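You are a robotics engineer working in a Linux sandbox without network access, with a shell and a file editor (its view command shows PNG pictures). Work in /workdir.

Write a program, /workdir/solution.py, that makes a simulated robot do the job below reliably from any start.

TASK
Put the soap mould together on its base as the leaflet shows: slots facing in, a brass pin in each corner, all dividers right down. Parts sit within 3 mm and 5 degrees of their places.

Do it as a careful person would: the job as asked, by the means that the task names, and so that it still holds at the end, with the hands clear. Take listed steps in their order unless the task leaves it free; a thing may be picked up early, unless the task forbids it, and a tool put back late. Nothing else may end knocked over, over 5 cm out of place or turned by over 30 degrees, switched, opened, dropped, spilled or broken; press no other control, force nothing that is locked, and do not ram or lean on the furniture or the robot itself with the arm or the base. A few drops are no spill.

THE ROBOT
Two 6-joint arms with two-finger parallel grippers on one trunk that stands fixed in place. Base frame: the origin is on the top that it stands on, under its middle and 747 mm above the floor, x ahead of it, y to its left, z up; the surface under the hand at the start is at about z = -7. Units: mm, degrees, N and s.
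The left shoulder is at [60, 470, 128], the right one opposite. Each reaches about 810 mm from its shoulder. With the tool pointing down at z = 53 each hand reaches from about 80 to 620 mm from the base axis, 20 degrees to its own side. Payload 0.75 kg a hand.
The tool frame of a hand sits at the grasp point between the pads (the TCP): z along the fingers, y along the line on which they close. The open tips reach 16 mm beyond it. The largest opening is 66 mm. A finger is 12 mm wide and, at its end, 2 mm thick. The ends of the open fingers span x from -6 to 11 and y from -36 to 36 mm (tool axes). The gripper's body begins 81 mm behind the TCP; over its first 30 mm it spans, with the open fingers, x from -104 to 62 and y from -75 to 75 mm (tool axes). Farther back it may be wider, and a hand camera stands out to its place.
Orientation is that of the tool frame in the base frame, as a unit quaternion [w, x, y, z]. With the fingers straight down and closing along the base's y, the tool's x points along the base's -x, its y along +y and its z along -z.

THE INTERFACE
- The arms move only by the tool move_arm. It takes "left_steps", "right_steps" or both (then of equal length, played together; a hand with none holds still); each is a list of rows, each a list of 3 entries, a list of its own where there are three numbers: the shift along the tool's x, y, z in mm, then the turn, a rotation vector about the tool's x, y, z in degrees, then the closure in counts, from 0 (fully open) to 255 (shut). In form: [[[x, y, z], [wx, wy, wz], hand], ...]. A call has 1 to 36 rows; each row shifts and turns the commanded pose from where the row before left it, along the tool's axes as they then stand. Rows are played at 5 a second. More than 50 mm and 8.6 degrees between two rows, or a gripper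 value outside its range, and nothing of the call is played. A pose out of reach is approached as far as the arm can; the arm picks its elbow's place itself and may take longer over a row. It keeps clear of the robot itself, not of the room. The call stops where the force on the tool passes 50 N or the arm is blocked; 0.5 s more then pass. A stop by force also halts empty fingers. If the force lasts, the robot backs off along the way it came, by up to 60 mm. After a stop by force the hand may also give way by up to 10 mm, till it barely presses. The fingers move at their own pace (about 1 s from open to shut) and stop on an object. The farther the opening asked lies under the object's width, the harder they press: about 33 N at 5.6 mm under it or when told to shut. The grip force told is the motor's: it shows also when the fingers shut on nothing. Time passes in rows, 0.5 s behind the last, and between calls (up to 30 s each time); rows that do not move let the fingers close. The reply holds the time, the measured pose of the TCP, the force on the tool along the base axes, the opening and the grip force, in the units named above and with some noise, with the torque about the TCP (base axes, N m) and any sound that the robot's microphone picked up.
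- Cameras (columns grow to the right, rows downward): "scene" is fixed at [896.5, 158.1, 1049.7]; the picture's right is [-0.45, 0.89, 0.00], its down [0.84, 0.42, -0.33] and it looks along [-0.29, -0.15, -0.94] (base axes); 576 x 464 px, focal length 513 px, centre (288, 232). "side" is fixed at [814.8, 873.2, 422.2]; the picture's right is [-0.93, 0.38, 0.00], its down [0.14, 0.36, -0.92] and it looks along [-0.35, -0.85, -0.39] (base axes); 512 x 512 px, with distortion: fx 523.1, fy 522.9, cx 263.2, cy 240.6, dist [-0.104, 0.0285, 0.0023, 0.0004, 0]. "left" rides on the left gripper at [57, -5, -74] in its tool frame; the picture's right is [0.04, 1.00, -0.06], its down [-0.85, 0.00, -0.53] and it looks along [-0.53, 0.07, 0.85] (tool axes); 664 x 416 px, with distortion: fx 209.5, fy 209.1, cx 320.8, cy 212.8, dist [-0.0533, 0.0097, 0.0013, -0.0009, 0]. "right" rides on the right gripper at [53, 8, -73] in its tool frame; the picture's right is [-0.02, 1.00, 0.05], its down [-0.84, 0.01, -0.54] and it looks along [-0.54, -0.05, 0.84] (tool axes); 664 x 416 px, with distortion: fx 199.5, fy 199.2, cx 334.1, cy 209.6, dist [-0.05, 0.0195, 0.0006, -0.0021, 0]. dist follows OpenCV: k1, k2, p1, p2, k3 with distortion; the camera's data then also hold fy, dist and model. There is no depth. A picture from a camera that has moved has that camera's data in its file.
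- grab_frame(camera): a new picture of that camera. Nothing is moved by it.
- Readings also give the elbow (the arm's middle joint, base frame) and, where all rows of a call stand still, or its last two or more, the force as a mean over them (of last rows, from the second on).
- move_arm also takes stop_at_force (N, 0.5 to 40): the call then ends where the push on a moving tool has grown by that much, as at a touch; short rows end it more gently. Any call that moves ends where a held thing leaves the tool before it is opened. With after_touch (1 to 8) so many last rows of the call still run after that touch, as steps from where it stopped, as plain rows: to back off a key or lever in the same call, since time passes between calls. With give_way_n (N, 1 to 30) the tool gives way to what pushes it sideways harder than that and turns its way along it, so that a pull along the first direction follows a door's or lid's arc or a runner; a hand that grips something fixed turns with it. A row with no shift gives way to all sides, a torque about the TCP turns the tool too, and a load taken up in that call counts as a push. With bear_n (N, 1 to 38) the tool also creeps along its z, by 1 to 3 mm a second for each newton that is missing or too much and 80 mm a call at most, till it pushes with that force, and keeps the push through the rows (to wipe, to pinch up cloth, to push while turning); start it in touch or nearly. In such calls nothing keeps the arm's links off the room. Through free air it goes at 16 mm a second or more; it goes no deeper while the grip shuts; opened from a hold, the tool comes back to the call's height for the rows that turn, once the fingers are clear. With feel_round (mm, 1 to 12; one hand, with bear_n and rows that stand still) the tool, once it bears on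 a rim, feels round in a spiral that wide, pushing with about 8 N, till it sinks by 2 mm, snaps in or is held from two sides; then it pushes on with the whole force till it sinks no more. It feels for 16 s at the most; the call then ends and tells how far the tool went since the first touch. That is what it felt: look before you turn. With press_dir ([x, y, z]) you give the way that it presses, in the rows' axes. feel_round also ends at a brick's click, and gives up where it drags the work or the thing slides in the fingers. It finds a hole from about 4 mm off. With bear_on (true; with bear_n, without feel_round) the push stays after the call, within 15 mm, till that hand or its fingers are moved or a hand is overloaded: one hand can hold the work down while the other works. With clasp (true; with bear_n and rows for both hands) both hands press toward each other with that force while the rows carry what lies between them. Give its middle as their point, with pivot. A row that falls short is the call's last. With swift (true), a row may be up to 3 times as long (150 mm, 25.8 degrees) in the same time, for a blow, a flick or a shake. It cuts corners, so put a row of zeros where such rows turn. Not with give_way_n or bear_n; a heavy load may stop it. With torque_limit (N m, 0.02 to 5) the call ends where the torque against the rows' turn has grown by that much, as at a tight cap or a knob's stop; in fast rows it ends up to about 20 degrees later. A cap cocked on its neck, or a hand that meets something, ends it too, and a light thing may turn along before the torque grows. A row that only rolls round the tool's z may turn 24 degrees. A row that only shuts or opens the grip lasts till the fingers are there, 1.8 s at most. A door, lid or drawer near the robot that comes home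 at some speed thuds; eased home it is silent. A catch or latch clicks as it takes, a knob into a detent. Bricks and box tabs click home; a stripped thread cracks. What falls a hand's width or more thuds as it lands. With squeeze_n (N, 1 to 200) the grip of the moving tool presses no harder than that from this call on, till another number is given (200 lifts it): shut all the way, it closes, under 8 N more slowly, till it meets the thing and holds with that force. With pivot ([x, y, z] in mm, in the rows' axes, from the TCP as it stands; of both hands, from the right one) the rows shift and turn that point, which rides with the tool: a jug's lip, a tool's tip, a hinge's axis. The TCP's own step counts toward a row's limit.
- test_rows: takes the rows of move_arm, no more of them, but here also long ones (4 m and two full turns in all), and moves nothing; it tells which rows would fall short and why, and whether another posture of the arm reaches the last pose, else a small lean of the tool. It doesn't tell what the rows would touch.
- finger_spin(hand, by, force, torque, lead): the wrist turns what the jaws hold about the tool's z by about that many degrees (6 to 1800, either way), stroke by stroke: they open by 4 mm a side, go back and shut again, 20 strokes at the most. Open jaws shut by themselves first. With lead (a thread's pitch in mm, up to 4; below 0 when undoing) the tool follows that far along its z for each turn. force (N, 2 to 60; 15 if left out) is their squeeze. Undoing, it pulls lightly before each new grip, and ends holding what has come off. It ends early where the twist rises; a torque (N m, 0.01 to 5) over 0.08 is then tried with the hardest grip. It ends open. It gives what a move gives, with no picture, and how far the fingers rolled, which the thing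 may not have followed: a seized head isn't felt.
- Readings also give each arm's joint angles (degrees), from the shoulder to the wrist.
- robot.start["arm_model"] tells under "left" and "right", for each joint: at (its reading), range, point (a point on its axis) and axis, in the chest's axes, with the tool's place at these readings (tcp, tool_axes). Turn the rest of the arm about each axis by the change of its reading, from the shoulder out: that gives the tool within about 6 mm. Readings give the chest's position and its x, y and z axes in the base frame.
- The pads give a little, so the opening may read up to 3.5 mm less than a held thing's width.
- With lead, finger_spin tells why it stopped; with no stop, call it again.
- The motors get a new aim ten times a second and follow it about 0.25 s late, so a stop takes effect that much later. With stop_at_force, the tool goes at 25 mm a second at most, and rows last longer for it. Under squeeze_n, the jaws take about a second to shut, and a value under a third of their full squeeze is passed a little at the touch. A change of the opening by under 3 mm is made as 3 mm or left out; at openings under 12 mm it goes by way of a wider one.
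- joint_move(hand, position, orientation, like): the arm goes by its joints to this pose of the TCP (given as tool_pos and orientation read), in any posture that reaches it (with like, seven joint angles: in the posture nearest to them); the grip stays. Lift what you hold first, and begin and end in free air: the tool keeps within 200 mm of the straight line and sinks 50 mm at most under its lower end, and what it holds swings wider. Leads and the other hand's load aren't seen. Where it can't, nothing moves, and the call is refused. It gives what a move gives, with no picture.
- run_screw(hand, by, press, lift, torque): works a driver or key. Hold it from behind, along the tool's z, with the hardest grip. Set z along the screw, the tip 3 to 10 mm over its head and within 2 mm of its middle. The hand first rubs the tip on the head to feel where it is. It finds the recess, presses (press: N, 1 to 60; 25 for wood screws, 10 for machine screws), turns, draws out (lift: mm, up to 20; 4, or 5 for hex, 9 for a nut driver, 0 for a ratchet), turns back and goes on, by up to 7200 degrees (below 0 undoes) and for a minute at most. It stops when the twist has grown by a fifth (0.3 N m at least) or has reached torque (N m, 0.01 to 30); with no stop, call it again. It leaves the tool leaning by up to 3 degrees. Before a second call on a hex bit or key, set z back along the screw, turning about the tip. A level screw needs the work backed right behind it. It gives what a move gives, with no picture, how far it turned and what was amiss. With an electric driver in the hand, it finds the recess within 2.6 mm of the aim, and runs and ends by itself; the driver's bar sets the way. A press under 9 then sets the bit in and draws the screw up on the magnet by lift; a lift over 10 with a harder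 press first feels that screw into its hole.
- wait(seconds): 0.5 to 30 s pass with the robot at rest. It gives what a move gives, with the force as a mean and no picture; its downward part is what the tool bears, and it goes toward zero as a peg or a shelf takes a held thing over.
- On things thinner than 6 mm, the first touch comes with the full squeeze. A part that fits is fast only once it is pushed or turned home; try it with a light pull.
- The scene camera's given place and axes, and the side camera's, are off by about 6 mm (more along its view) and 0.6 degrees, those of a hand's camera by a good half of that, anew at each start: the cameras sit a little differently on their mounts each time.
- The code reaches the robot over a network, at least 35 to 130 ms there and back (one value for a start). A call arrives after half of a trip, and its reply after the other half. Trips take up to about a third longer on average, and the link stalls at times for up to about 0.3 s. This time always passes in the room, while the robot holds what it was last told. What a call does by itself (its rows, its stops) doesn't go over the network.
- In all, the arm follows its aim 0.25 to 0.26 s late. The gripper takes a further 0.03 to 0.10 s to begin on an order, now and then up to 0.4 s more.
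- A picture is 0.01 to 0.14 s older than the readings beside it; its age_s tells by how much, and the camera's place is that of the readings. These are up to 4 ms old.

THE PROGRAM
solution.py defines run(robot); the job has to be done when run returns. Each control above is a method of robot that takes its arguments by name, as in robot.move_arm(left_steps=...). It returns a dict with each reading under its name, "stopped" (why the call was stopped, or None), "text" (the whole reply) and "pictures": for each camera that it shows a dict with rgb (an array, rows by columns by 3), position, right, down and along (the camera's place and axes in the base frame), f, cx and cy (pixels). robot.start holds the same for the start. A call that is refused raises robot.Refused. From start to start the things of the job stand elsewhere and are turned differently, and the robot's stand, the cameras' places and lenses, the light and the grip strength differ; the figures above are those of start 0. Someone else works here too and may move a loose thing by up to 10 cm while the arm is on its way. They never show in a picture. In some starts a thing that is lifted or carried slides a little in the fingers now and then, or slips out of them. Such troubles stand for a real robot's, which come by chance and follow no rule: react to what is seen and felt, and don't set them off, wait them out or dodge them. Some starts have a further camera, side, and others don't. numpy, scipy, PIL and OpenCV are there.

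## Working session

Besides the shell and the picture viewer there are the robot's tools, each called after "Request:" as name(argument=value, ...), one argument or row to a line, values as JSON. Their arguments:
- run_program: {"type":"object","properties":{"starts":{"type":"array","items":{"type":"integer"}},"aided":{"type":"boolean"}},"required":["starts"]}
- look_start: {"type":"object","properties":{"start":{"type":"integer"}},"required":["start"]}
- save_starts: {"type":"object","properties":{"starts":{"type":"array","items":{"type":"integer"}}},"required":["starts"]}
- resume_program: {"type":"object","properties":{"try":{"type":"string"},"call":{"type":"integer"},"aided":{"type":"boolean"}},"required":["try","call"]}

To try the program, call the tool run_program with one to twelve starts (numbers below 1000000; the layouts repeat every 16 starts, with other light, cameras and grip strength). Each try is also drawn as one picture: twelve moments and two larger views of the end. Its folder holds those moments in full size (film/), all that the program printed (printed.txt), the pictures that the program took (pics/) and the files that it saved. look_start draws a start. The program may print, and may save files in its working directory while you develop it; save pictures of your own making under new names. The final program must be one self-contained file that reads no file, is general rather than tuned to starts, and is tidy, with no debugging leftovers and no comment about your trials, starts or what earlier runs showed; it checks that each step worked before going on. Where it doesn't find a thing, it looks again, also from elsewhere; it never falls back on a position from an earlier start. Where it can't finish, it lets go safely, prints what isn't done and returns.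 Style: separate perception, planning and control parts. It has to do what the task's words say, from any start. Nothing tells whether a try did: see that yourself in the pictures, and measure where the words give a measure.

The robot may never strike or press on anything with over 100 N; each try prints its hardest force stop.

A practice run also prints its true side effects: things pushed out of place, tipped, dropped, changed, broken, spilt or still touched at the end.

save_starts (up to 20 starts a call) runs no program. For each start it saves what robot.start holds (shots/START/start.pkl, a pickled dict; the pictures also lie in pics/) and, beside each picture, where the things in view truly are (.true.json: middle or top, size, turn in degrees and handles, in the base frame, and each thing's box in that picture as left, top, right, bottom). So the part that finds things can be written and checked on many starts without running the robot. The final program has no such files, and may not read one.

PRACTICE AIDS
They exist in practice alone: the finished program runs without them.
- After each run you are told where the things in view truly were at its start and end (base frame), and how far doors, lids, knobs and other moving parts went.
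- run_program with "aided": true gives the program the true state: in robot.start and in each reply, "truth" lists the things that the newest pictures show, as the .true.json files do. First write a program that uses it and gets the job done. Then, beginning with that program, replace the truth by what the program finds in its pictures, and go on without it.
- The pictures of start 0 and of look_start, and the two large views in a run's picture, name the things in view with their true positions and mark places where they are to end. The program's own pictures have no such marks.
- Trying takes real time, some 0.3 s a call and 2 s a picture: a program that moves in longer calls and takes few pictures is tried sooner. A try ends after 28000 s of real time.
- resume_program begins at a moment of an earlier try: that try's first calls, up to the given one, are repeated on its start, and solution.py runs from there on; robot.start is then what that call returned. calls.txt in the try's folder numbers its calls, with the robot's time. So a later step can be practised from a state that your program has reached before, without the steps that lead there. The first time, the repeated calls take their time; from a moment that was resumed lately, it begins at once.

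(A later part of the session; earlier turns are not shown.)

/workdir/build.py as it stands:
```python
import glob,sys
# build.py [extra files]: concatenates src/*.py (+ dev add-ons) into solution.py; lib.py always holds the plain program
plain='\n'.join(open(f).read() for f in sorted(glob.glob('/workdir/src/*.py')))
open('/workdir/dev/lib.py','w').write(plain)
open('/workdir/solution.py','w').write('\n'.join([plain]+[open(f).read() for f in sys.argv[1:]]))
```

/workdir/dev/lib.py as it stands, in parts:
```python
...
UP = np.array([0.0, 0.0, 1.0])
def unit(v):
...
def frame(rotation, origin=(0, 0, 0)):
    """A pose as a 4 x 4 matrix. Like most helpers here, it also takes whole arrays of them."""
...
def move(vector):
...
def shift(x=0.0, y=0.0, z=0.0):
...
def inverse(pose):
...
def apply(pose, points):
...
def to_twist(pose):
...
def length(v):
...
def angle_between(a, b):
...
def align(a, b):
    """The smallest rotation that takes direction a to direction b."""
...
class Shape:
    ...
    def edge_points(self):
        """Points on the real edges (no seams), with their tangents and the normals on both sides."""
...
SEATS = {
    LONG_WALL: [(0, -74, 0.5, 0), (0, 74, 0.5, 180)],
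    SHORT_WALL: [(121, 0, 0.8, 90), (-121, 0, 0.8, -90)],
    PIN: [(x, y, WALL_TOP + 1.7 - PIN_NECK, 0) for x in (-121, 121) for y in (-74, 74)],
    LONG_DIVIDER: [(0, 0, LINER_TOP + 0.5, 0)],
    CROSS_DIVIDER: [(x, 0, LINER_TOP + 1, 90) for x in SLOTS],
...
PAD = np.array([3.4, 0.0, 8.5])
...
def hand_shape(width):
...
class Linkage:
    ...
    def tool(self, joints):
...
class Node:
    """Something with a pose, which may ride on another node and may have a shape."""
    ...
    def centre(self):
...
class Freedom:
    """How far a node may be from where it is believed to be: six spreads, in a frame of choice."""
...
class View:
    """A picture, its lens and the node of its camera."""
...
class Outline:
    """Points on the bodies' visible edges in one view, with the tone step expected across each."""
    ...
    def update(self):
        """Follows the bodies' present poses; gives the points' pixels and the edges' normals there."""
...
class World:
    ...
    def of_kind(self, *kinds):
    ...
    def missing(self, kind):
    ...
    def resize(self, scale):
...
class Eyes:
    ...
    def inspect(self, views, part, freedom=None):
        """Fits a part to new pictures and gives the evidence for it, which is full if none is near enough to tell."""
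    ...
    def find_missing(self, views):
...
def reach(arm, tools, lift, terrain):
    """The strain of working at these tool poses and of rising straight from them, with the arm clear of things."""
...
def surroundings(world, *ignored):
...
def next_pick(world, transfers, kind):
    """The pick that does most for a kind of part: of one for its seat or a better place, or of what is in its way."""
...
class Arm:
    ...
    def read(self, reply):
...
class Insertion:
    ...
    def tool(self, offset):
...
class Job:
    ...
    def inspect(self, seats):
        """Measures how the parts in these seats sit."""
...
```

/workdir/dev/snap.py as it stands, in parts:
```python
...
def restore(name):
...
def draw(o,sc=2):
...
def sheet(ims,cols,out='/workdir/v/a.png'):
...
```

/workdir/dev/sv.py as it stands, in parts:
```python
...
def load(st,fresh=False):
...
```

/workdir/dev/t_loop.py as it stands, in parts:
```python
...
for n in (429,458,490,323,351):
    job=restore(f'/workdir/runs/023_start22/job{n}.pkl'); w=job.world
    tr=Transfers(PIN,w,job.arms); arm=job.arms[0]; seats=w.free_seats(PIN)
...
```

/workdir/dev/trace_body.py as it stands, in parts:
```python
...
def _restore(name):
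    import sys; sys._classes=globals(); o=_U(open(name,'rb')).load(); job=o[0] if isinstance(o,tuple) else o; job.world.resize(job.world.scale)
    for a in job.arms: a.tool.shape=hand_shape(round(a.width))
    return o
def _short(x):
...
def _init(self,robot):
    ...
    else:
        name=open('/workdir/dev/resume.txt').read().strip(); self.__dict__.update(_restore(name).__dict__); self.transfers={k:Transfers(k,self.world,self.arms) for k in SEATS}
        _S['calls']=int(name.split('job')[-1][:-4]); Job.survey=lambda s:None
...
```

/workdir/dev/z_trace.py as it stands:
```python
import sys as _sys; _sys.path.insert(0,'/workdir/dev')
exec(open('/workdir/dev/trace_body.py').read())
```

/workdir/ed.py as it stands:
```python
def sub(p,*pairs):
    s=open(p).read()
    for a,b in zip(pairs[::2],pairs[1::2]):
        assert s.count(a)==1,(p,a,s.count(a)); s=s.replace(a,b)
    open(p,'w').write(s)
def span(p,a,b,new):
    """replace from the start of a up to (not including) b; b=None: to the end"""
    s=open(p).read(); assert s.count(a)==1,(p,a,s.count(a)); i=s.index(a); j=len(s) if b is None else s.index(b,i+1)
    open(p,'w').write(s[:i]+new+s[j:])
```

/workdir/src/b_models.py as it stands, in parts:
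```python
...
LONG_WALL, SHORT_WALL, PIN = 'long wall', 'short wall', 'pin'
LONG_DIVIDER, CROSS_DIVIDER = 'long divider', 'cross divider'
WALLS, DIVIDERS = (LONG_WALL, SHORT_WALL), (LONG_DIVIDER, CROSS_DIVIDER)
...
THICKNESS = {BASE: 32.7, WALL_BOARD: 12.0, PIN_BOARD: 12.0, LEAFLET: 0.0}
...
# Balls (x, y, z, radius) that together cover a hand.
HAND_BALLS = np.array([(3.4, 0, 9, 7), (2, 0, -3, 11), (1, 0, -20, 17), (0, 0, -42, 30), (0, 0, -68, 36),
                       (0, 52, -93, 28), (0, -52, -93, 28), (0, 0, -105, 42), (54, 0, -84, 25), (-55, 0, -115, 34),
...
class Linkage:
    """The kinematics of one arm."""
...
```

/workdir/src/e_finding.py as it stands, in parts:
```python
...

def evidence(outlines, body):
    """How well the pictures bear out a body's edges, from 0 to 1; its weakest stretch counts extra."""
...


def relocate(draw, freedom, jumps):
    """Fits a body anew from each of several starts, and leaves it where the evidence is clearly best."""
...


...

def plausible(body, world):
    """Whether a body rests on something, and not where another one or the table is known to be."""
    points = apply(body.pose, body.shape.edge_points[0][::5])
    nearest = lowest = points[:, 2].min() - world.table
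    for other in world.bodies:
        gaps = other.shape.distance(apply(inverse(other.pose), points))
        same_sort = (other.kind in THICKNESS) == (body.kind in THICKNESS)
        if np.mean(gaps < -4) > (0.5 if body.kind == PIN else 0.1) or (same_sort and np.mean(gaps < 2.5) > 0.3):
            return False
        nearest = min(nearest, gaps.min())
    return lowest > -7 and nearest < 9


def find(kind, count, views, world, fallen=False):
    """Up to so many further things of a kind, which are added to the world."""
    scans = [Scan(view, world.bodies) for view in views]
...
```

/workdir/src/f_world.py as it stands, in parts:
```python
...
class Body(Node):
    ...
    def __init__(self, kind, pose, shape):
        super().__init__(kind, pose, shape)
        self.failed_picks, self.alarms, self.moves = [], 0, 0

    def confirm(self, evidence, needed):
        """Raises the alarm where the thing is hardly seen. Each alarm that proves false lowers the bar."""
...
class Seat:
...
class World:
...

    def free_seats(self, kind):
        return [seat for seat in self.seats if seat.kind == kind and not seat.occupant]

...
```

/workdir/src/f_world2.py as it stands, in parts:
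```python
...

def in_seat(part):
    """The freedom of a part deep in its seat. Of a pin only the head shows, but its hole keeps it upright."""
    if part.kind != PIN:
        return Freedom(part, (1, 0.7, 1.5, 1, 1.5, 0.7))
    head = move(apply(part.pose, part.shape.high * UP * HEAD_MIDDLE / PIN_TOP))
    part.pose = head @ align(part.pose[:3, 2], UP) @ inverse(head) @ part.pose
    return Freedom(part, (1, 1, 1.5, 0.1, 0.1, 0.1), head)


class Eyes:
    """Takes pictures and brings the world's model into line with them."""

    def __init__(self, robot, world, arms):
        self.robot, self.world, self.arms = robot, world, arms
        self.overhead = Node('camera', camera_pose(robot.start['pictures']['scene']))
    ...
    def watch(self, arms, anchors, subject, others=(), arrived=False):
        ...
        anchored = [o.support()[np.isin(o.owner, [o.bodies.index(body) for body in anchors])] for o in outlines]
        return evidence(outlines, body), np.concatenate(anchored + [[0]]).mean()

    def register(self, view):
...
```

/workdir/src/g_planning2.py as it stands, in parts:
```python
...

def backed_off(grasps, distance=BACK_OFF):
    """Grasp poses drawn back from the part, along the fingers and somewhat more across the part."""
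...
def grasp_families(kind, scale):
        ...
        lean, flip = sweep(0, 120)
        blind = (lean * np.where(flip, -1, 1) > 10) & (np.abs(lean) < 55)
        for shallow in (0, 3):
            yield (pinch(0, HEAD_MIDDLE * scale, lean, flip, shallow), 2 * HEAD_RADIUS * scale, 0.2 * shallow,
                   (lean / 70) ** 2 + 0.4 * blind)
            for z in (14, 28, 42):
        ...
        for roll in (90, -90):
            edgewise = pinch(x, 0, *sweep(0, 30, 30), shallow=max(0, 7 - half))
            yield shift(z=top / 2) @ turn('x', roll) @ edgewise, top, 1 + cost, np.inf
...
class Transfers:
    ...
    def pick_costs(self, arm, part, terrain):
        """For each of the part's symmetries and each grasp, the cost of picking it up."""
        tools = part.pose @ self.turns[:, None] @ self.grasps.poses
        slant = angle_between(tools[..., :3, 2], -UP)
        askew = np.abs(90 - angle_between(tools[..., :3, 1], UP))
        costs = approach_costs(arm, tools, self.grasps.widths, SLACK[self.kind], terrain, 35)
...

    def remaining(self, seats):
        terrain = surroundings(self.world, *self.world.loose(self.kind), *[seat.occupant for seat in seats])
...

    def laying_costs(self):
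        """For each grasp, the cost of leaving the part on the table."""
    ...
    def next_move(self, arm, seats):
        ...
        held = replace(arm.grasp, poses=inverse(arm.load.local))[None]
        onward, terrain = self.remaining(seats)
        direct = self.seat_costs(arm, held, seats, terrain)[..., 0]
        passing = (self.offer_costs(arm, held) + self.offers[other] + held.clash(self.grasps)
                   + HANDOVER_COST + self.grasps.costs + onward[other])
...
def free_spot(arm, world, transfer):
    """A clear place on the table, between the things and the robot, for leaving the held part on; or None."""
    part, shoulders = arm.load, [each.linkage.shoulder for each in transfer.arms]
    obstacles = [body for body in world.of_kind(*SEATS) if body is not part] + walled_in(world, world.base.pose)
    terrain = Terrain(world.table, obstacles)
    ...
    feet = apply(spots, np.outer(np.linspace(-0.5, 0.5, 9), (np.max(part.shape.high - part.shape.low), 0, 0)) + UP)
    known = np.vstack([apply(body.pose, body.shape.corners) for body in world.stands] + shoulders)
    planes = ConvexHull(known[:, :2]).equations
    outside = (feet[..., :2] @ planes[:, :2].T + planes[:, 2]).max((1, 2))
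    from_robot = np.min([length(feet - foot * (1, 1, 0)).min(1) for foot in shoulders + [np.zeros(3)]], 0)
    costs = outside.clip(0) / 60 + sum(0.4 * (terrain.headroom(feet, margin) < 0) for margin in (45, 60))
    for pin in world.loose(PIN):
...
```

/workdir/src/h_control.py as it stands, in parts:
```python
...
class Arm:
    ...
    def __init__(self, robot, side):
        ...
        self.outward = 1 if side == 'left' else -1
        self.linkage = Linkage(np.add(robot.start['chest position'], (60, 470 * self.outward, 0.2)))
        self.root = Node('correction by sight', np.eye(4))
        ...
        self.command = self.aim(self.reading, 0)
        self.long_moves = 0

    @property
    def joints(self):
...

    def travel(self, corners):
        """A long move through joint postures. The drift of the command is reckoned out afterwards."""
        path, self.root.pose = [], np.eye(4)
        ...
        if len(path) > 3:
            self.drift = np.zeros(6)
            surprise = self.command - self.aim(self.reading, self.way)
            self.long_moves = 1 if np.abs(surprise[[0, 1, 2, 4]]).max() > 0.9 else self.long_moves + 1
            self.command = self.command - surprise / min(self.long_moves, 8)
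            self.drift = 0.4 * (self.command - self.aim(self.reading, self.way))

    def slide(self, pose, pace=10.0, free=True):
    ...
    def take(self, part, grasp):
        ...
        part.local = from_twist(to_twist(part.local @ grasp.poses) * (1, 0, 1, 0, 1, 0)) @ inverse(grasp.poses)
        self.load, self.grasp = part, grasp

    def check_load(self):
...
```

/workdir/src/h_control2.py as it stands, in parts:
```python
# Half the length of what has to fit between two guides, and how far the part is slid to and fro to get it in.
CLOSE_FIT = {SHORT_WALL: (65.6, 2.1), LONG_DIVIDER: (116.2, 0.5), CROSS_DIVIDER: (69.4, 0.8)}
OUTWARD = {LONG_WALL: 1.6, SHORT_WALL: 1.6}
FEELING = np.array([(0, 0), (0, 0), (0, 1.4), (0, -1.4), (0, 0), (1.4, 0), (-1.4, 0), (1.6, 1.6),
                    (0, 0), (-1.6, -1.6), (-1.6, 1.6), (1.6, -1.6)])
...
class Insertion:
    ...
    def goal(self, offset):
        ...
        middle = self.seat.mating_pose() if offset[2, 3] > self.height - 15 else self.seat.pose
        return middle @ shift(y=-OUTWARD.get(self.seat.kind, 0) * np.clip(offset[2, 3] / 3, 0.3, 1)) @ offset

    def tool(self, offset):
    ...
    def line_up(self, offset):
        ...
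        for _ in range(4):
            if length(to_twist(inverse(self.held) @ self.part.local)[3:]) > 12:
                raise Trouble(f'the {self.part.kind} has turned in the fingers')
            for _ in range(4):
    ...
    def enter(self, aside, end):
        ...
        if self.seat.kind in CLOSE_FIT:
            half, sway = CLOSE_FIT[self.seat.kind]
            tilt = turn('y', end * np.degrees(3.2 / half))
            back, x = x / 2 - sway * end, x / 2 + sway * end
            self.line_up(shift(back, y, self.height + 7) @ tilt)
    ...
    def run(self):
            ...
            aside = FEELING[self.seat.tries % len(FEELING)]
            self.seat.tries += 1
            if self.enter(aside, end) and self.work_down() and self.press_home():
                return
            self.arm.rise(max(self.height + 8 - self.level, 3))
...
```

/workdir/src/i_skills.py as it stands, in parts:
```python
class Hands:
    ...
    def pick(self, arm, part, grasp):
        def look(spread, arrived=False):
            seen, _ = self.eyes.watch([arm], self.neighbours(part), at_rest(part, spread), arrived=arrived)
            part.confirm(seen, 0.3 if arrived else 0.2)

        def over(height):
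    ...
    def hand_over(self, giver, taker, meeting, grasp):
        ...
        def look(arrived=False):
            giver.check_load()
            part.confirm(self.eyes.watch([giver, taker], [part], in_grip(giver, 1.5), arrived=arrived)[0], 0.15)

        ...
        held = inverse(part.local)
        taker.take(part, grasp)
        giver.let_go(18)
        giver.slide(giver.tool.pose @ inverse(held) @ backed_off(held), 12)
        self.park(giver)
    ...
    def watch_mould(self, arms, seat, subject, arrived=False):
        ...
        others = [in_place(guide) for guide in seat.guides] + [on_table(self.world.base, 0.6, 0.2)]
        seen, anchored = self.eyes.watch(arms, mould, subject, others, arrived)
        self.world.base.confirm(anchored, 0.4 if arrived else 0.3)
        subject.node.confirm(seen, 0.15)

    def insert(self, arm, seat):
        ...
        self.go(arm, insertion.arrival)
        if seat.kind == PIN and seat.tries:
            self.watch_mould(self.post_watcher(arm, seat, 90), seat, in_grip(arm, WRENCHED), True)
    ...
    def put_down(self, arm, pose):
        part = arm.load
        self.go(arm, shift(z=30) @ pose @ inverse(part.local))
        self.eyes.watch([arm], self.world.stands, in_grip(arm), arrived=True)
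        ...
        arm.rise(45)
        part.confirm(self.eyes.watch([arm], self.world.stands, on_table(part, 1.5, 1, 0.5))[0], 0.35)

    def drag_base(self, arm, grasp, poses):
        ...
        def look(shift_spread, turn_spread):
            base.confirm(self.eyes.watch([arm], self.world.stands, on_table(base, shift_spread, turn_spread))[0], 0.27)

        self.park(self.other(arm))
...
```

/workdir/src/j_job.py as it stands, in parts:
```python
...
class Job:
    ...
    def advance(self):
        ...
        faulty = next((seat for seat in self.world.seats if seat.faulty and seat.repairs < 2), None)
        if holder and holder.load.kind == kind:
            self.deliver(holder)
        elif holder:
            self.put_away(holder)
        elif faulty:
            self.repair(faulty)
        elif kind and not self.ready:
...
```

```bash
cd /workdir; cat > /tmp/e1.py <<'EOF'
import sys; sys.path.insert(0,'/workdir')
from ed import *
sub('src/h_control.py',
'''    def travel(self, corners):
''','''    def surprise(self):
        """How far the command is from the one that the readings call for, and the worst of that in the main joints."""
        excess = self.command + self.drift - self.aim(self.reading, self.way)
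        return excess, np.abs(excess[[0, 1, 2, 4]]).max()

    def travel(self, corners):
''',
'''            self.drift = np.zeros(6)
            surprise = self.command - self.aim(self.reading, self.way)
            self.long_moves = 1 if np.abs(surprise[[0, 1, 2, 4]]).max() > 0.9 else self.long_moves + 1
            self.command = self.command - surprise / min(self.long_moves, 8)
            self.drift = 0.4 * (self.command - self.aim(self.reading, self.way))
''','''            if self.surprise()[1] > 0.6:
                self.follow(path[-1] - np.outer([0.6, 0.3, 0.1, 0, 0], self.way), 0)
            excess, worst = self.surprise()
            self.long_moves = 1 if worst > 0.9 else self.long_moves + 1
            self.command = self.command - excess / min(self.long_moves, 8)
            self.drift = 0.4 * self.surprise()[0]
''',
'''        self.long_moves = 0

''','''        self.long_moves = self.tries = 0

''',
'''        self.load, self.grasp = part, grasp
''','''        self.load, self.grasp, self.tries = part, grasp, 0
''')
sub('src/h_control2.py',
'''CLOSE_FIT = {SHORT_WALL: (65.6, 2.1), LONG_DIVIDER: (116.2, 0.5), CROSS_DIVIDER: (69.4, 0.8)}
OUTWARD = {LONG_WALL: 1.6, SHORT_WALL: 1.6}
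''','''CLOSE_FIT = {SHORT_WALL: (65.6, 2.1, 1.3), LONG_DIVIDER: (116.2, 0.5, 0.5), CROSS_DIVIDER: (69.4, 0.8, 0.8)}
# Heights over the seat, and how far outward a wall keeps there to pass the liner and the other walls.
OUTWARD = {LONG_WALL: ((1, 3), (0.5, 1.6)), SHORT_WALL: ((1, 3, 10, 17), (0.5, 1.6, 1.6, 4))}
''',
'''        return middle @ shift(y=-OUTWARD.get(self.seat.kind, 0) * np.clip(offset[2, 3] / 3, 0.3, 1)) @ offset
''','''        outward = np.interp(offset[2, 3], *OUTWARD[self.seat.kind]) if self.seat.kind in WALLS else 0
        return middle @ shift(y=-outward) @ offset
''',
'''            if length(to_twist(inverse(self.held) @ self.part.local)[3:]) > 12:
''','''            if angle_between(self.held[:3, 2], self.part.local[:3, 2]) > 12:
''',
'''            half, sway = CLOSE_FIT[self.seat.kind]
''','''            half, back, forth = CLOSE_FIT[self.seat.kind]
''',
'''x / 2 - sway * end, x / 2 + sway * end''','''x / 2 - back * end, x / 2 + forth * end''',
'''            self.seat.tries += 1
''','''            self.seat.tries += 1
            self.arm.tries += 1
''')
sub('src/f_world.py',
'''self.failed_picks, self.alarms, self.moves = [], 0, 0''','''self.failed_picks, self.given_up, self.alarms, self.moves = [], [], 0, 0''',
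'''    def free_seats(self, kind):
''','''    def outside(self, points):
        """How far points are beyond the stretch of the table that the robot, the base and the boards stand on."""
        known = np.vstack([apply(body.pose, body.shape.corners) for body in self.stands] + [SHOULDERS])
        planes = ConvexHull(known[:, :2]).equations
        return (points[..., :2] @ planes[:, :2].T + planes[:, 2]).max(-1)

    def free_seats(self, kind):
''')
sub('src/b_models.py','''HAND_BALLS = np''','''SHOULDERS = np.array([(60, 470, 0.2), (60, -470, 0.2)])
HAND_BALLS = np''')
sub('src/h_control.py','''Linkage(np.add(robot.start['chest position'], (60, 470 * self.outward, 0.2)))''','''Linkage(robot.start['chest position'] + SHOULDERS[int(side == 'right')])''')
span('src/f_world2.py','def in_seat(part):','class Eyes:','''def in_seat(part):
    """The freedom of a part deep in its seat. Of a pin or divider mainly the top shows, but it is kept upright."""
    if part.kind in WALLS:
        return Freedom(part, (1, 0.7, 1.5, 1, 1.5, 0.7))
    top, axis = move(apply(part.pose, 0.9 * part.shape.high * UP)), part.pose[:3, 2 if part.kind == PIN else 1]
    part.pose = top @ align(axis, UP if part.kind == PIN else unit(axis * (1, 1, 0))) @ inverse(top) @ part.pose
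    spread = (1, 1, 1.5, 0.1, 0.1, 0.1) if part.kind == PIN else (1, 0.7, 1.5, 0.15, 1.5, 0.7)
    return Freedom(part, spread, top @ frame(part.pose[:3, :3]))


Sighting = namedtuple('Sighting', 'subject anchors outlines')


''')
sub('src/f_world2.py','''        return evidence(outlines, body), np.concatenate(anchored + [[0]]).mean()
''','''        return Sighting(evidence(outlines, body), np.concatenate(anchored + [[0]]).mean(), outlines)
''')
span('src/e_finding.py','def evidence(outlines, body):','def relocate(','''def edge_support(outlines, body):
    """A body's edge points in its own frame, and how well the pictures show each."""
    points = np.vstack([o.points[o.of(body)] for o in outlines] + [np.zeros((0, 3))])
    return apply(inverse(body.pose), points), np.concatenate([o.support()[o.of(body)] for o in outlines] + [[]])


def evidence(outlines, body):
    """How well the pictures bear out a body's edges, from 0 to 1; its weakest stretch counts extra."""
    points, support = edge_support(outlines, body)
    if len(support) < 8:
        return 0.0
    stretches = np.array_split(support[np.argsort(points[:, 2 if body.kind == PIN else 0])], 5)
    return 0.6 * support.mean() + 0.4 * min(stretch.mean() for stretch in stretches)


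def standing(outlines, wall):
    """The evidence that a wall's top is still there, which is full where little of it is in sight."""
    points, support = edge_support(outlines, wall)
    return np.r_[support[points[:, 2] > 35], np.ones(15)].mean()


''')
span('src/e_finding.py','def plausible(body, world):','def find(kind','''def plausible(body, world):
    """Whether a body rests on something, and not where another one or the table is known to be."""
    points = apply(body.pose, body.shape.edge_points[0][::5])
    lowest = points[:, 2].min() - world.table
    below, rests = points[points[:, 2] < points[:, 2].min() + 5] - 7 * UP, lowest < 9
    for other in world.bodies:
        gaps, drops = (other.shape.distance(apply(inverse(other.pose), p)) for p in (points, below))
        same_sort = (other.kind in THICKNESS) == (body.kind in THICKNESS)
        if np.mean(gaps < -4) > (0.5 if body.kind == PIN else 0.1) or (same_sort and np.mean(gaps < 2.5) > 0.3):
            return False
        rests |= drops.min() < 2.5
    return rests and lowest > -7 and (body.kind in THICKNESS or world.outside(body.centre) < 130)


''')
sub('src/i_skills.py',
'''            seen, _ = self.eyes.watch([arm], self.neighbours(part), at_rest(part, spread), arrived=arrived)
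            part.confirm(seen, 0.3 if arrived else 0.2)
''','''            seen = self.eyes.watch([arm], self.neighbours(part), at_rest(part, spread), arrived=arrived)
            part.confirm(seen.subject, 0.3 if arrived else 0.2)
''',
'''in_grip(giver, 1.5), arrived=arrived)[0], 0.15)''','''in_grip(giver, 1.5), arrived=arrived).subject, 0.15)''',
'''        taker.take(part, grasp)
''','''        taker.take(part, grasp)
        part.given_up.append((giver, held))
''',
'''        seen, anchored = self.eyes.watch(arms, mould, subject, others, arrived)
        self.world.base.confirm(anchored, 0.4 if arrived else 0.3)
        subject.node.confirm(seen, 0.15)
''','''        seen = self.eyes.watch(arms, mould, subject, others, arrived)
        self.world.base.confirm(seen.anchors, 0.4 if arrived else 0.3)
        subject.node.confirm(seen.subject, 0.15)
        if seat.kind not in DIVIDERS:
            for guide in seat.guides:
                guide.occupant.confirm(standing(seen.outlines, guide.occupant), 0.31)
''',
'''        if seat.kind == PIN and seat.tries:''','''        if seat.kind == PIN and arm.tries:''',
'''on_table(part, 1.5, 1, 0.5))[0], 0.35)''','''on_table(part, 1.5, 1, 0.5)).subject, 0.35)''',
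'''            base.confirm(self.eyes.watch([arm], self.world.stands, on_table(base, shift_spread, turn_spread))[0], 0.27)
''','''            seen = self.eyes.watch([arm], self.world.stands, on_table(base, shift_spread, turn_spread))
            base.confirm(seen.subject, 0.27)
''')
sub('src/g_planning2.py',
'''def backed_off(grasps''','''def resemblance(poses, pose):
    return np.exp(-length((poses - pose)[..., :3, :] / (0.5, 0.5, 0.5, 10)).sum(-1) / 2)


def backed_off(grasps''',
'''        blind = (lean * np.where(flip, -1, 1) > 10) & (np.abs(lean) < 55)
''','''        blind = np.interp(lean * np.where(flip, -1, 1), (10, 20, 50, 60, 70, 80), (0, 0.4, 0.4, 0, 0, 2.5))
''',
'''(lean / 70) ** 2 + 0.4 * blind)''','''(lean / 70) ** 2 + blind)''',
'''                    tools = part.pose @ self.turns[:, None] @ self.grasps.poses
                    costs += 1.5 * np.exp(-length((tools - failed)[..., :3, :] / (0.5, 0.5, 0.5, 10)).sum(-1) / 2)
''','''                    costs += 1.5 * resemblance(part.pose @ self.turns[:, None] @ self.grasps.poses, failed)
''',
'''        onward, terrain = self.remaining(seats)
        direct = self.seat_costs(arm, held, seats, terrain)[..., 0]
''','''        onward, terrain = self.remaining(seats, arm.load.given_up)
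        direct = np.min([self.seat_costs(arm, replace(held, poses=shift(z=short) @ held.poses), seats, terrain)[..., 0]
                         + short / 3 for short in (0, 2.5)], 0)
''',
'''    known = np.vstack([apply(body.pose, body.shape.corners) for body in world.stands] + shoulders)
    planes = ConvexHull(known[:, :2]).equations
    outside = (feet[..., :2] @ planes[:, :2].T + planes[:, 2]).max((1, 2))
    from_robot = np.min([length(feet - foot * (1, 1, 0)).min(1) for foot in shoulders + [np.zeros(3)]], 0)
''','''    outside = world.outside(feet).max(1)
    from_robot = np.min([length(feet - foot).min(1) for foot in (*SHOULDERS, np.zeros(3))], 0)
''',
'''    part, shoulders = arm.load, [each.linkage.shoulder for each in transfer.arms]
''','''    part = arm.load
''')
span('src/g_planning2.py','    def remaining(self, seats):','    def laying_costs','''    def remaining(self, seats, given_up=()):
        """The costs up to the end and the obstacles. A grasp that barely does, or was given up before, costs more."""
        terrain, final = surroundings(self.world, *self.world.loose(self.kind), *[seat.occupant for seat in seats]), []
        for arm in self.arms:
            costs = np.sort(self.seat_costs(arm, self.grasps, seats, terrain), 1)
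            doubt = sum(2 * resemblance(self.grasps.poses, pose) for holder, pose in given_up if holder is arm)
            final.append(np.minimum(costs[:, 2 if self.kind == PIN else 0], costs[:, 0] + 3).min(0) + doubt)
        return self.to_go(final), terrain

''')
sub('src/j_job.py',
'''        if holder and holder.load.kind == kind:
''','''        in_the_way = [part for part in self.world.mould if part.kind == SHORT_WALL and kind == LONG_WALL]
        if holder and holder.load.kind == kind:
''',
'''        elif faulty:
''','''        elif in_the_way:
            self.pick(self.transfers[SHORT_WALL].best_pick(in_the_way, []))
        elif faulty:
''')
EOF
python /tmp/e1.py && python build.py dev/z_trace.py && cd dev && export OMP_NUM_THREADS=1 OPENBLAS_NUM_THREADS=1 && python - <<'EOF'
from snap import *
for lean in (-100,-80,-60,-30,0,30,60,70,80,100):
    p=pinch(0,0,lean,0); print(lean,(p[:3,:3]@(-.53,0,.85)).round(2), apply(p,(55,0,-74)))
EOF
python t_loop.py
```

```text
-100 [0.8 0.0 0.7] [-72.3   0.0 -65.1]
-80 [0.9 0.0 0.4] [-90.2   0.0 -36.5]
-60 [1.0 0.0 0.0] [-97.2   0.0  -3.4]
-30 [ 0.9  0.0 -0.5] [-85.9   0.0  45.6]
0 [ 0.5  0.0 -0.8] [-51.6   0.0  82.5]
30 [ 0.0  0.0 -1.0] [-3.4  0.0 97.2]
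60 [-0.5  0.0 -0.9] [45.6  0.0 85.9]
70 [-0.6  0.0 -0.8] [59.9  0.0 76.7]
80 [-0.8  0.0 -0.7] [72.3  0.0 65.1]
100 [-0.9  0.0 -0.4] [90.2  0.0 36.5]
429 held seat [inf inf] reach [0.8 0.0] crowd [0.0 0.0] n [0 0]
429 nominal seat [inf 1.6] reach [inf 0.0] crowd [0.0 0.0] n [0 1]
  dev [-0.5 -0.3 -0.4 -0.1  1.5 -0.1] [(-121, -74), (121, -74)]
   left [1.5 1.5 1.6 1.6 1.7 1.7 1.8 1.8] [60.0 60.0 60.0 60.0 60.0 60.0 70.0 70.0]
   right [0.0 0.0 0.0 0.0 0.0 0.0 0.0 0.0] [ 0.0  0.0  0.0  0.0 10.0 10.0 10.0 10.0]
  onward nominal 4.599715924287927
458 held seat [inf inf] reach [0.8 0.0] crowd [0.0 0.0] n [0 0]
458 nominal seat [inf 1.6] reach [inf 0.0] crowd [0.0 0.0] n [0 1]
  dev [-1.1  0.2  0.2  0.1  1.3  0.1] [(-121, -74), (121, -74)]
   left [1.5 1.5 1.6 1.6 1.7 1.7 1.8 1.8] [60.0 60.0 60.0 60.0 60.0 60.0 70.0 70.0]
   right [0.0 0.0 0.0 0.0 0.0 0.0 0.0 0.0] [ 0.0  0.0  0.0  0.0 10.0 10.0 10.0 10.0]
  onward nominal 4.599715924287927
490 held seat [inf inf] reach [0.8 0.0] crowd [0.0 0.0] n [0 0]
490 nominal seat [inf 1.6] reach [inf 0.0] crowd [0.0 0.0] n [0 1]
  dev [ 0.3  0.0  0.2 -0.0  2.5 -0.0] [(-121, -74), (121, -74)]
   left [1.5 1.5 1.6 1.6 1.7 1.7 1.8 1.8] [60.0 60.0 60.0 60.0 60.0 60.0 70.0 70.0]
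   right [0.0 0.0 0.0 0.0 0.0 0.0 0.0 0.0] [ 0.0  0.0  0.0  0.0 10.0 10.0 10.0 10.0]
  onward nominal 4.599715924287927
323 held seat [inf inf inf] reach [inf 0.0 inf] crowd [0.0 inf inf] n [0 0 0]
323 nominal seat [inf 0.2 inf] reach [inf 0.0 inf] crowd [0.0 0.0 0.0] n [0 8 0]
  dev [ 1.5 -0.2  1.2 -1.3  1.7  0.3] [(-121, -74), (-121, 74), (121, -74)]
   left [0.2 0.2 0.2 0.2 0.3 0.3 0.3 0.3] [30.0 30.0 30.0 30.0 40.0 40.0 40.0 40.0]
   right [0.0 0.0 0.0 0.0 0.0 0.0 0.0 0.0] [ 0.0  0.0  0.0  0.0 10.0 10.0 10.0 10.0]
  onward nominal 0.18367346938775508
351 held seat [inf inf inf] reach [inf 0.0 inf] crowd [inf inf inf] n [0 0 0]
351 nominal seat [inf 0.2 inf] reach [inf 0.0 inf] crowd [0.0 0.0 0.0] n [0 8 0]
  dev [-0.2 -0.2  2.1 -0.3  0.3  0.0] [(-121, -74), (-121, 74), (121, -74)]
   left [0.2 0.2 0.2 0.2 0.3 0.3 0.3 0.3] [30.0 30.0 30.0 30.0 40.0 40.0 40.0 40.0]
   right [0.0 0.0 0.0 0.0 0.0 0.0 0.0 0.0] [ 0.0  0.0  0.0  0.0 10.0 10.0 10.0 10.0]
  onward nominal 0.18367346938775508
```

```bash
cd /workdir; cat > /tmp/e2.py <<'EOF'
import sys; sys.path.insert(0,'/workdir')
from ed import *
sub('src/g_planning2.py','(10, 20, 50, 60, 70, 80), (0, 0.4, 0.4, 0, 0, 2.5))','(-80, -70, 10, 20, 50, 60), (2.5, 0, 0, 0.4, 0.4, 0))')
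for f in ('dev/snap.py','dev/trace_body.py'):
    sub(f,"    for a in job.arms: a.tool.shape=hand_shape(round(a.width))\n","    for a in job.arms: a.tool.shape=hand_shape(round(a.width)); a.__dict__.setdefault('tries',0)\n    for b in job.world.bodies: b.__dict__.setdefault('given_up',[])\n")
EOF
python /tmp/e2.py; cat dev/z_trace.py; python build.py dev/z_trace.py; cd dev; export OMP_NUM_THREADS=1 OPENBLAS_NUM_THREADS=1; cat > t_fall.py <<'EOF'
from snap import *
def load_views(path):
    out=[]
    for d in pickle.load(open(path,'rb')):
        d=dict(d); d['rgb']=cv2.imdecode(d['rgb'],1); v=View(d,Node('camera',d['pose'])); v.blind=np.unpackbits(d['blind'])[:v.blind.size].reshape(v.blind.shape); out.append(v)
    return out
def known(w): return ' '.join(f"{b.kind[0]}{b.kind.split()[-1][0]}({b.centre[0]:.0f},{b.centre[1]:.0f},{b.centre[2]:.0f};{angle_between(b.pose[:3,2],UP):.0f})" for b in w.bodies)
if __name__=='__main__':
    run='/workdir/runs/'+sys.argv[1]; n=sys.argv[2]
    job=restore(f'{run}/before{n}.pkl'); views=load_views(f'{run}/views{n}.pkl'); w=job.world
    print(len(views),known(w),[k for k in SEATS if w.missing(k)])
    job.eyes.find_missing(views); print(known(w),[k for k in SEATS if w.missing(k)])
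    sheet([cv2.resize(draw(Outline(v,w.bodies),1),(664,416)) for v in views[:1]+views[1:][-5:]],2)
EOF
ls ../runs/023_start17/views*; python t_fall.py 023_start17 370; cat > t_loop.py <<'EOF'
from snap import *
for n in (429,458,323,351):
    job=restore(f'/workdir/runs/023_start22/job{n}.pkl'); w=job.world
    tr=Transfers(PIN,w,job.arms); arm=job.arms[0]; m=tr.next_move(arm,w.free_seats(PIN)); print(n,type(m).__name__, (m.grasp.poses[:3,2],apply(m.grasp.poses,PAD)) if hasattr(m,'grasp') else m.seat.place)
EOF
python t_loop.py
```

```text
import sys as _sys; _sys.path.insert(0,'/workdir/dev')
exec(open('/workdir/dev/trace_body.py').read())
../runs/023_start17/views370.pkl
../runs/023_start17/views43.pkl
../runs/023_start17/views452.pkl
../runs/023_start17/views509.pkl
../runs/023_start17/views593.pkl
4 bb(511,24,19;0) wb(528,-289,5;0) pb(474,304,19;0) lw(441,38,52;1) lw(581,10,52;1) sw(487,-90,53;0) sw(534,138,52;0) ld(530,-290,31;0) cd(378,299,39;0) cd(507,306,40;0) cd(421,301,39;0) cd(464,304,39;1) pp(258,606,167;41) pp(464,152,55;0) pp(548,437,4;83) pp(643,262,4;81) ll(236,-13,131;0) []
bb(511,24,19;0) wb(528,-289,5;0) pb(474,304,19;0) lw(441,38,52;1) lw(581,10,52;1) sw(487,-90,53;0) sw(534,138,52;0) ld(530,-290,31;0) cd(378,299,39;0) cd(507,306,40;0) cd(421,301,39;0) cd(464,304,39;1) pp(258,606,167;41) pp(464,152,55;0) pp(548,437,4;83) pp(643,262,4;81) ll(236,-13,131;0) []
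429 Seating (121, -74, -9.599999999999994, 0)
458 Handover (array([0.5, 0.0, 0.9]), array([-0.2,  0.0, 13.7]))
323 Seating (-121, 74, -9.599999999999994, 0)
351 Seating (-121, 74, -9.599999999999994, 0)
```

```bash
cd /workdir/dev; export OMP_NUM_THREADS=1 OPENBLAS_NUM_THREADS=1; python - <<'EOF'
from t_fall import *
run='/workdir/runs/023_start17'; n=370
job=restore(f'{run}/before{n}.pkl'); views=load_views(f'{run}/views{n}.pkl'); w=job.world
for p in w.of_kind(*WALLS):
    e=job.eyes.inspect(views,p,in_seat(p)); print(p.kind,p.centre,e)
    if e<.26: w.bodies.remove(p)
job.eyes.find_missing(views); print(known(w),[k for k in SEATS if w.missing(k)])
sheet([cv2.resize(draw(Outline(v,w.bodies),1),(664,416)) for v in views[:1]+views[1:][-5:]],2)
EOF
```

```text
long wall [440.7  38.2  52.2] 0.8266322330601403
long wall [581.2   9.5  49.7] 0.11047555418833949
short wall [486.4 -89.4  52.7] 0.6276396755229943
short wall [533.7 137.8  52.8] 0.6597422916783868
bb(511,24,19;0) wb(528,-289,5;0) pb(474,304,19;0) lw(441,38,52;0) sw(486,-89,53;1) sw(534,138,53;1) ld(530,-290,31;0) cd(378,299,39;0) cd(507,306,40;0) cd(421,301,39;0) cd(464,304,39;1) pp(258,606,167;41) pp(464,152,55;0) pp(548,437,4;83) pp(643,262,4;81) ll(236,-13,131;0) lw(595,6,45;89) []
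```

View /workdir/v/a.png

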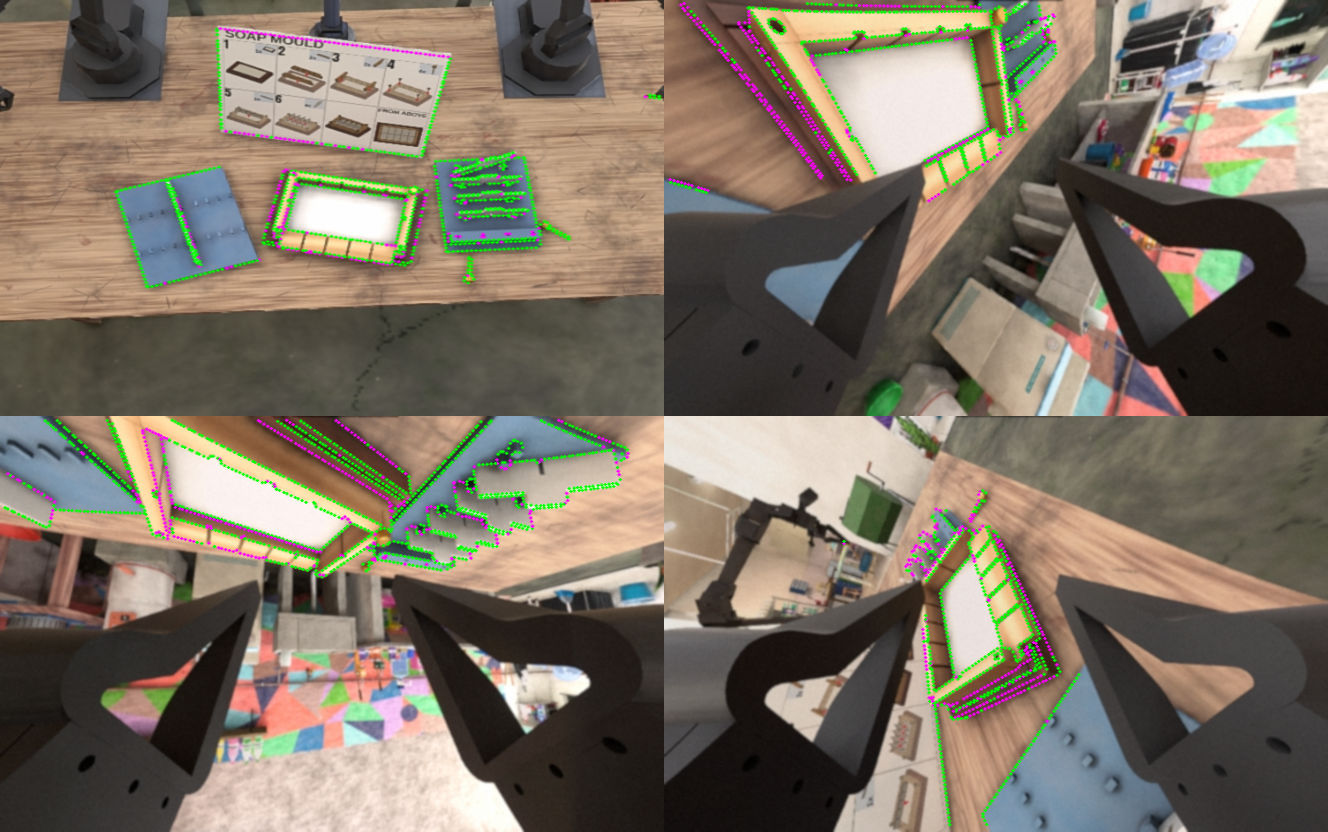

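```bash
cd /workdir/dev; export OMP_NUM_THREADS=1 OPENBLAS_NUM_THREADS=1; python - <<'EOF'
from t_fall import *
run='/workdir/runs/023_start17'; n=370
job=restore(f'{run}/before{n}.pkl'); views=load_views(f'{run}/views{n}.pkl'); w=job.world
for p in w.of_kind(*WALLS):
    if job.eyes.inspect(views,p,in_seat(p))<.26: w.bodies.remove(p)
job.eyes.find_missing(views)
job.transfers={k:Transfers(k,w,job.arms) for k in SEATS}
sw=[p for p in w.mould if p.kind==SHORT_WALL]
p=job.transfers[SHORT_WALL].best_pick(sw,[]); print(p.cost,p.arm.side)
p=next_pick(w,job.transfers,LONG_WALL); print(p.cost,p.arm.side,p.part.kind,p.grasp.widths,(p.part.pose@p.grasp.poses)[:3,2])
for s in sw: w.bodies.remove(s)
p=next_pick(w,job.transfers,LONG_WALL); print(p.cost,p.arm.side,p.part.kind,p.grasp.widths,(p.part.pose@p.grasp.poses)[:3,2])
EOF
sed -n 1,400p ../runs/023_start17/log.txt | grep -v ' \. aim' | awk '$1>=135 && $1<=185' | cut -c1-170; (python t_dry.py 17 23 > /tmp/dry.txt 2>&1; tail -5 /tmp/dry.txt | cut -c1-400)
```

```text
0.03695837829357072 left
inf left long wall 15.318370325945725 [-0.3  0.9 -0.0]
inf left long wall 15.318370325945725 [-0.3  0.9 -0.0]
 136   301    o021 ev 0.75 0.75 d [0.1 -0.1 0.1 -0.0 0.1 -0.0] r 2
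 141   308    TAKE short wall@[512.5 -246.7 33.1] g(pad[-12.4 0.0 29.7] z[0.2 0.0 -1.0] x[-1.0 0.0 -0.2] w15.3)
 142   310      width 14.30 inhand [0.5 0.0 -0.6 0.0 0.0 0.0]
 144   312    o022 ev 0.56 0.69 d [-0.3 0.3 0.2 0.4 -0.2 -0.2] r 2
 144   312 DELIVER right
 144   312  INSERT right seat(short wall 121,0)
 145   316   POST_WATCHER right seat(short wall 121,0)
 146   322     dist [169, 262] q [44.9 38.3 53.9 -8.1 80.8 57.9]
 148   322   o023 ev 0.52 0.82 d [-0.1 -0.1 0.2 0.1 -0.1 0.1] r 1 2 rel [-0.4 -8.3 49.4 1.0 -1.0 -0.2]
 148   322   ENTER [0.0 0.0] 1
 154   329    o024 ev 0.56 0.82 d [0.0 -0.0 -0.1 0.3 0.0 -0.2] r 1 2 rel [-1.4 -2.7 25.7 -0.7 3.0 0.0]
 158   332    o025 ev 0.56 0.82 d [0.0 -0.1 -0.0 0.1 0.1 -0.0] r 1 2 rel [-1.7 -1.4 30.1 -0.3 2.9 -0.1]
 166   342    o026 ev 0.54 0.56 d [0.1 -0.1 -0.0 -0.6 -3.6 0.4] r 1 2 rel [2.0 0.1 11.3 1.1 -4.0 -0.4]
 166   342     failed
 169   344   o027 ev 0.48 0.56 d [0.2 0.0 -0.1 -0.3 -0.6 0.0] r 1 2 rel [2.0 -1.2 26.6 1.2 -4.3 -0.6]
 169   344   ENTER [0.0 0.0] -1
 173   347    o028 ev 0.51 0.61 d [-0.1 -0.0 0.1 0.0 0.1 0.0] r 1 2 rel [1.9 -1.4 28.9 -0.2 -3.0 -0.1]
 180   355    o029 ev 0.53 0.58 d [-0.7 0.1 0.3 -0.2 0.1 -0.1] r 1 2 rel [-0.5 -2.2 8.2 0.0 0.2 -0.2]
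 180   355   WORK_DOWN
 182   358   PRESS_HOME
 183   362    press -4.00 moved [0.2 0.2 -0.0]
 185   362    o030 ev 0.72 0.60 d [-0.9 0.0 0.3 0.2 0.2 0.0] r 1 2 rel [0.3 0.2 -0.2 0.2 -0.2 0.1]
                                     ~~~^^^^
  File "/workdir/dev/t_dry.py", line 6, in dry
    for k,P in pickle.load(open(f'v/parts{st}.pkl','rb')): w.add(k,P)
                           ~~~~^^^^^^^^^^^^^^^^^^^^^^^^^
FileNotFoundError: [Errno 2] No such file or directory: 'v/parts17.pkl'
```

```bash
cd /workdir; export OMP_NUM_THREADS=1 OPENBLAS_NUM_THREADS=1; python - <<'EOF'
from ed import *
sub('src/g_planning2.py','*sweep(0, 30, 30), shallow','*sweep(0, 66, 22), shallow')
EOF
python build.py dev/z_trace.py; cd dev; python - <<'EOF'
from t_fall import *
import time
run='/workdir/runs/023_start17'; n=370
job=restore(f'{run}/before{n}.pkl'); views=load_views(f'{run}/views{n}.pkl'); w=job.world
for p in w.of_kind(*WALLS):
    if job.eyes.inspect(views,p,in_seat(p))<.26: w.bodies.remove(p)
job.eyes.find_missing(views); t=time.time()
job.transfers={k:Transfers(k,w,job.arms) for k in SEATS}; print(time.time()-t,[len(t.grasps.poses) for t in job.transfers.values()])
sw=[p for p in w.mould if p.kind==SHORT_WALL]
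for s in sw: w.bodies.remove(s)
p=next_pick(w,job.transfers,LONG_WALL); print(p.cost,p.arm.side,p.part.kind,p.grasp.widths,(p.part.pose@p.grasp.poses)[:3,2])
tr=job.transfers[LONG_WALL]; part=w.loose(LONG_WALL)[0]; T=surroundings(w,part); tools=part.pose@tr.grasps.poses
for a in job.arms:
    r=reach(a,tools,35,T); print(a.side,np.isfinite(r).sum(),tools[np.isfinite(r),:3,2],tr.pick_costs(a,part,T).min())
EOF
cd ..; python dev/t_dry.py 17 23 2>&1 | tail -6 | cut -c1-600
```

```text
6.564617156982422 [110, 174, 284, 204, 114]
6.661076526032925 right long wall 44.04031468709396 [ 0.2  0.7 -0.7]
left 0 [] inf
right 3 [[ 0.2  0.9 -0.4]
 [ 0.2  0.7 -0.7]
 [ 0.2  0.7 -0.7]] 1.9378246944543995
    look(3, 1)
    ~~~~^^^^^^
  File "/workdir/dev/lib.py", line 2669, in look
    base.confirm(seen.subject, 0.27)
                 ^^^^^^^^^^^^
AttributeError: 'tuple' object has no attribute 'subject'
```

```bash
cd /workdir; cat dev/t_dry.py
```

```text
# dry run of the job logic with an ideal robot and no vision
from sv import *
import lib
def dry(st):
    w,arms,fv,hv=load(st); w.bodies=[]
    for k,P in pickle.load(open(f'v/parts{st}.pkl','rb')): w.add(k,P)
    job=Job(arms[0].robot); job.world=job.eyes.world=job.hands.world=w; job.arms[:]=arms; rows=[0]; out=[]
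    def follow(s,path,learning=0): s.reading=np.array(path[-1])-s.offsets; s.calibrate(s.offsets,s.mount); rows[0]+=len(path)+4
    Arm.follow=follow; Arm.play=lambda s,*a,**k:None; Arm.holds=lambda s,w:True; Eyes.watch=lambda s,*a,**k:(1,1)
    def wrapped(n):
        f=getattr(job.hands,n)
        def g(*a):
            r=f(*a)
            if n=='route':
                if r[1]<15: out.append(f'room{r[1]:.0f}')
            elif n=='post_watcher': out.append(f'w{length((r[-1].tool.pose@r[-1].mount)[:3,3]-a[0].load.centre):.0f}' if len(r)>1 else 'NOWATCH')
            else: out.append({'pick':'| '+a[1].kind[0] if n=='pick' else '','hand_over':'H','insert':'','put_down':f'ASIDE{a[1][:2,3]}' if n=='put_down' else '','drag_base':'DRAG'}[n]+a[0].side[0].upper())
            return r
        setattr(job.hands,n,g)
    for n in('pick','hand_over','put_down','drag_base','post_watcher','route'): wrapped(n)
    t=time.time(); job.transfers={k:Transfers(k,w,arms) for k in SEATS}; job.base_home=w.base.pose; job.inspected=True; out.append(f'{time.time()-t:.0f}s')
    try:
        while job.advance(): pass
    except Trouble as e:
        out.append(f'TROUBLE {e}'); k=next(filter(w.free_seats,SEATS)); T=job.transfers[k]
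        print('base',w.base.pose[:2,3],heading(w.base.pose),'leaflet',w.of_kind(LEAFLET)[0].pose[:2,3])
        for p in w.loose(k): print(' part',p.centre,[[round(T.pick_costs(a,p,surroundings(w,p,*ig)).min(),1) for a in arms] for ig in([],w.loose(*SLABS),w.mould)])
        for s in w.free_seats(k): print(' seat',s.pose[:3,3],[[round(T.seat_costs(a,T.grasps,[s],surroundings(w,*w.loose(k),*ig)).min(),1) for a in arms] for ig in([],w.of_kind(LEAFLET),w.of_kind(PIN),w.bodies)],[round(length((a.linkage.shoulder-s.pose[:3,3])[:2])) for a in arms])
    print(st,' '.join(out),'rows',rows[0],f'{time.time()-t:.0f}s')
for st in map(int,sys.argv[1:]): dry(st)
```

```bash
cd /workdir; export OMP_NUM_THREADS=1 OPENBLAS_NUM_THREADS=1; sed -i 's/Eyes.watch=lambda s,\*a,\*\*k:(1,1)/Eyes.watch=lambda s,*a,**k:Sighting(1,1,[])/' dev/t_dry.py; ls v/parts*; (python dev/t_dry.py 16 17 18 20 21 22 > /tmp/d1.txt 2>&1 & python dev/t_dry.py 23 24 25 26 28 30 > /tmp/d2.txt 2>&1; wait); cat /tmp/d1.txt /tmp/d2.txt | cut -c1-400
```

```text
v/parts16.pkl
v/parts17.pkl
v/parts18.pkl
v/parts20.pkl
v/parts21.pkl
v/parts22.pkl
v/parts23.pkl
v/parts25.pkl
v/parts26.pkl
v/parts28.pkl
v/parts30.pkl
16 7s DRAGL | lR w177 | lR HR w177 | sR w235 | sR HR w185 | pL w177 | pL w168 | pL HL w168 | pL HL HR w139 | lR w176 | cL w139 | cL w139 | cL w139 | cL w132 rows 4337 59s
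17 6s DRAGR | lR w222 | lR w178 | sR w243 | sR HR w237 | pL w222 | pL w173 | pL HL w276 | pL HL w222 | lR w179 | cL w175 | cL w175 | cL HL w175 | cL HL w175 rows 4186 54s
base [489.5  -86.94] 76.88442749594894 leaflet [257.05 -30.42]
 seat [595.72  20.91  22.28] [[np.float64(0.5), np.float64(0.7)], [np.float64(0.5), np.float64(0.7)], [np.float64(0.5), np.float64(0.7)], [np.float64(0.5), np.float64(0.7)]] [699, 727]
18 5s | lR w224 | lR w177 | sR w234 | sR HR w185 | pL w168 | pL HL w217 | pL HL w226 TROUBLE no pin is seen rows 2313 35s
20 5s DRAGR | lR w227 | lR w182 | sR w236 | sR HR w186 | pL w219 | pL w169 | pL w130 | pL HL w219 | lR w177 | cL w172 | cL w172 | cL w127 | cL HL w166 rows 4058 48s
base [461.12  21.34] -153.4755749162356 leaflet [259.02  -5.99]
 seat [387.71 -96.02  18.95] [[np.float64(0.3), np.float64(0.0)], [np.float64(0.3), np.float64(0.0)], [np.float64(0.3), np.float64(0.0)], [np.float64(0.3), np.float64(0.0)]] [654, 497]
21 7s DRAGL | lR w178 | lR w175 | sR w237 | sR HR w187 | pL w172 | pL w228 | pL w133 TROUBLE no pin is seen rows 2010 38s
22 6s | pL ASIDE[188.9  212.05]L DRAGR | lR w178 | lR w175 | sR w236 | sR HR w187 | pL w164 | pL w164 | pL w171 | pL HL w178 | lR w177 | cL w173 | cL w173 | cL w173 | cL w173 rows 4022 63s
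23 7s DRAGL | lR w178 | lR HR w228 | sR HR w187 | sR HR HL w191 | pL w171 | pL w281 | pL w140 | cL ASIDE[360. 170.]L | pL HL w171 | lR HR w178 | cL w174 | cL w223 | cL w174 | cL w174 rows 4676 70s
Traceback (most recent call last):
  File "/workdir/dev/t_dry.py", line 30, in <module>
    for st in map(int,sys.argv[1:]): dry(st)
                                     ~~~^^^^
  File "/workdir/dev/t_dry.py", line 5, in dry
    w,arms,fv,hv=load(st); w.bodies=[]
                 ~~~~^^^^
  File "/workdir/dev/sv.py", line 13, in load
    for k in THICKNESS: find(k,1,fv,w)
                        ~~~~^^^^^^^^^^
  File "/workdir/dev/lib.py", line 1217, in find
    posture = postures(kind, world.scale)[fallen]
              ~~~~~~~~^^^^^^^^^^^^^^^^^^^
  File "/workdir/dev/lib.py", line 942, in postures
    x, y, z, material = {BASE: (112.5, 65.5, LINER_TOP, WHITE), WALL_BOARD: (135, 115, 0, BLUE),
                        ~~~~~~~~~~~~~~~~~~~~~~~~~~~~~~~~~~~~~~~~~~~~~~~~~~~~~~~~~~~~~~~~~~~~~~~~
KeyError: 'leaflet'
```

```bash
cd /workdir; python - <<'EOF'
import sys; sys.path.insert(0,'dev')
s=open('dev/trace_body.py').read()
s=s.replace("self.__dict__.update(_restore(name).__dict__)","o=_restore(name); self.__dict__.update((o[0] if isinstance(o,tuple) else o).__dict__)")
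open('dev/trace_body.py','w').write(s)
EOF
cp runs/023_start17/s026.pkl v/job164.pkl; echo /workdir/v/job164.pkl > dev/resume.txt; python build.py dev/z_trace.py; sed -n 160,167p runs/023_start17/calls.txt | cut -c1-100
```

```text
160 335.8 s move_arm
161 337.2 s move_arm
162 339.0 s move_arm
163 340.2 s move_arm
164 341.6 s move_arm
165 341.7 s grab_frame
166 341.8 s grab_frame
167 343.7 s move_arm
```

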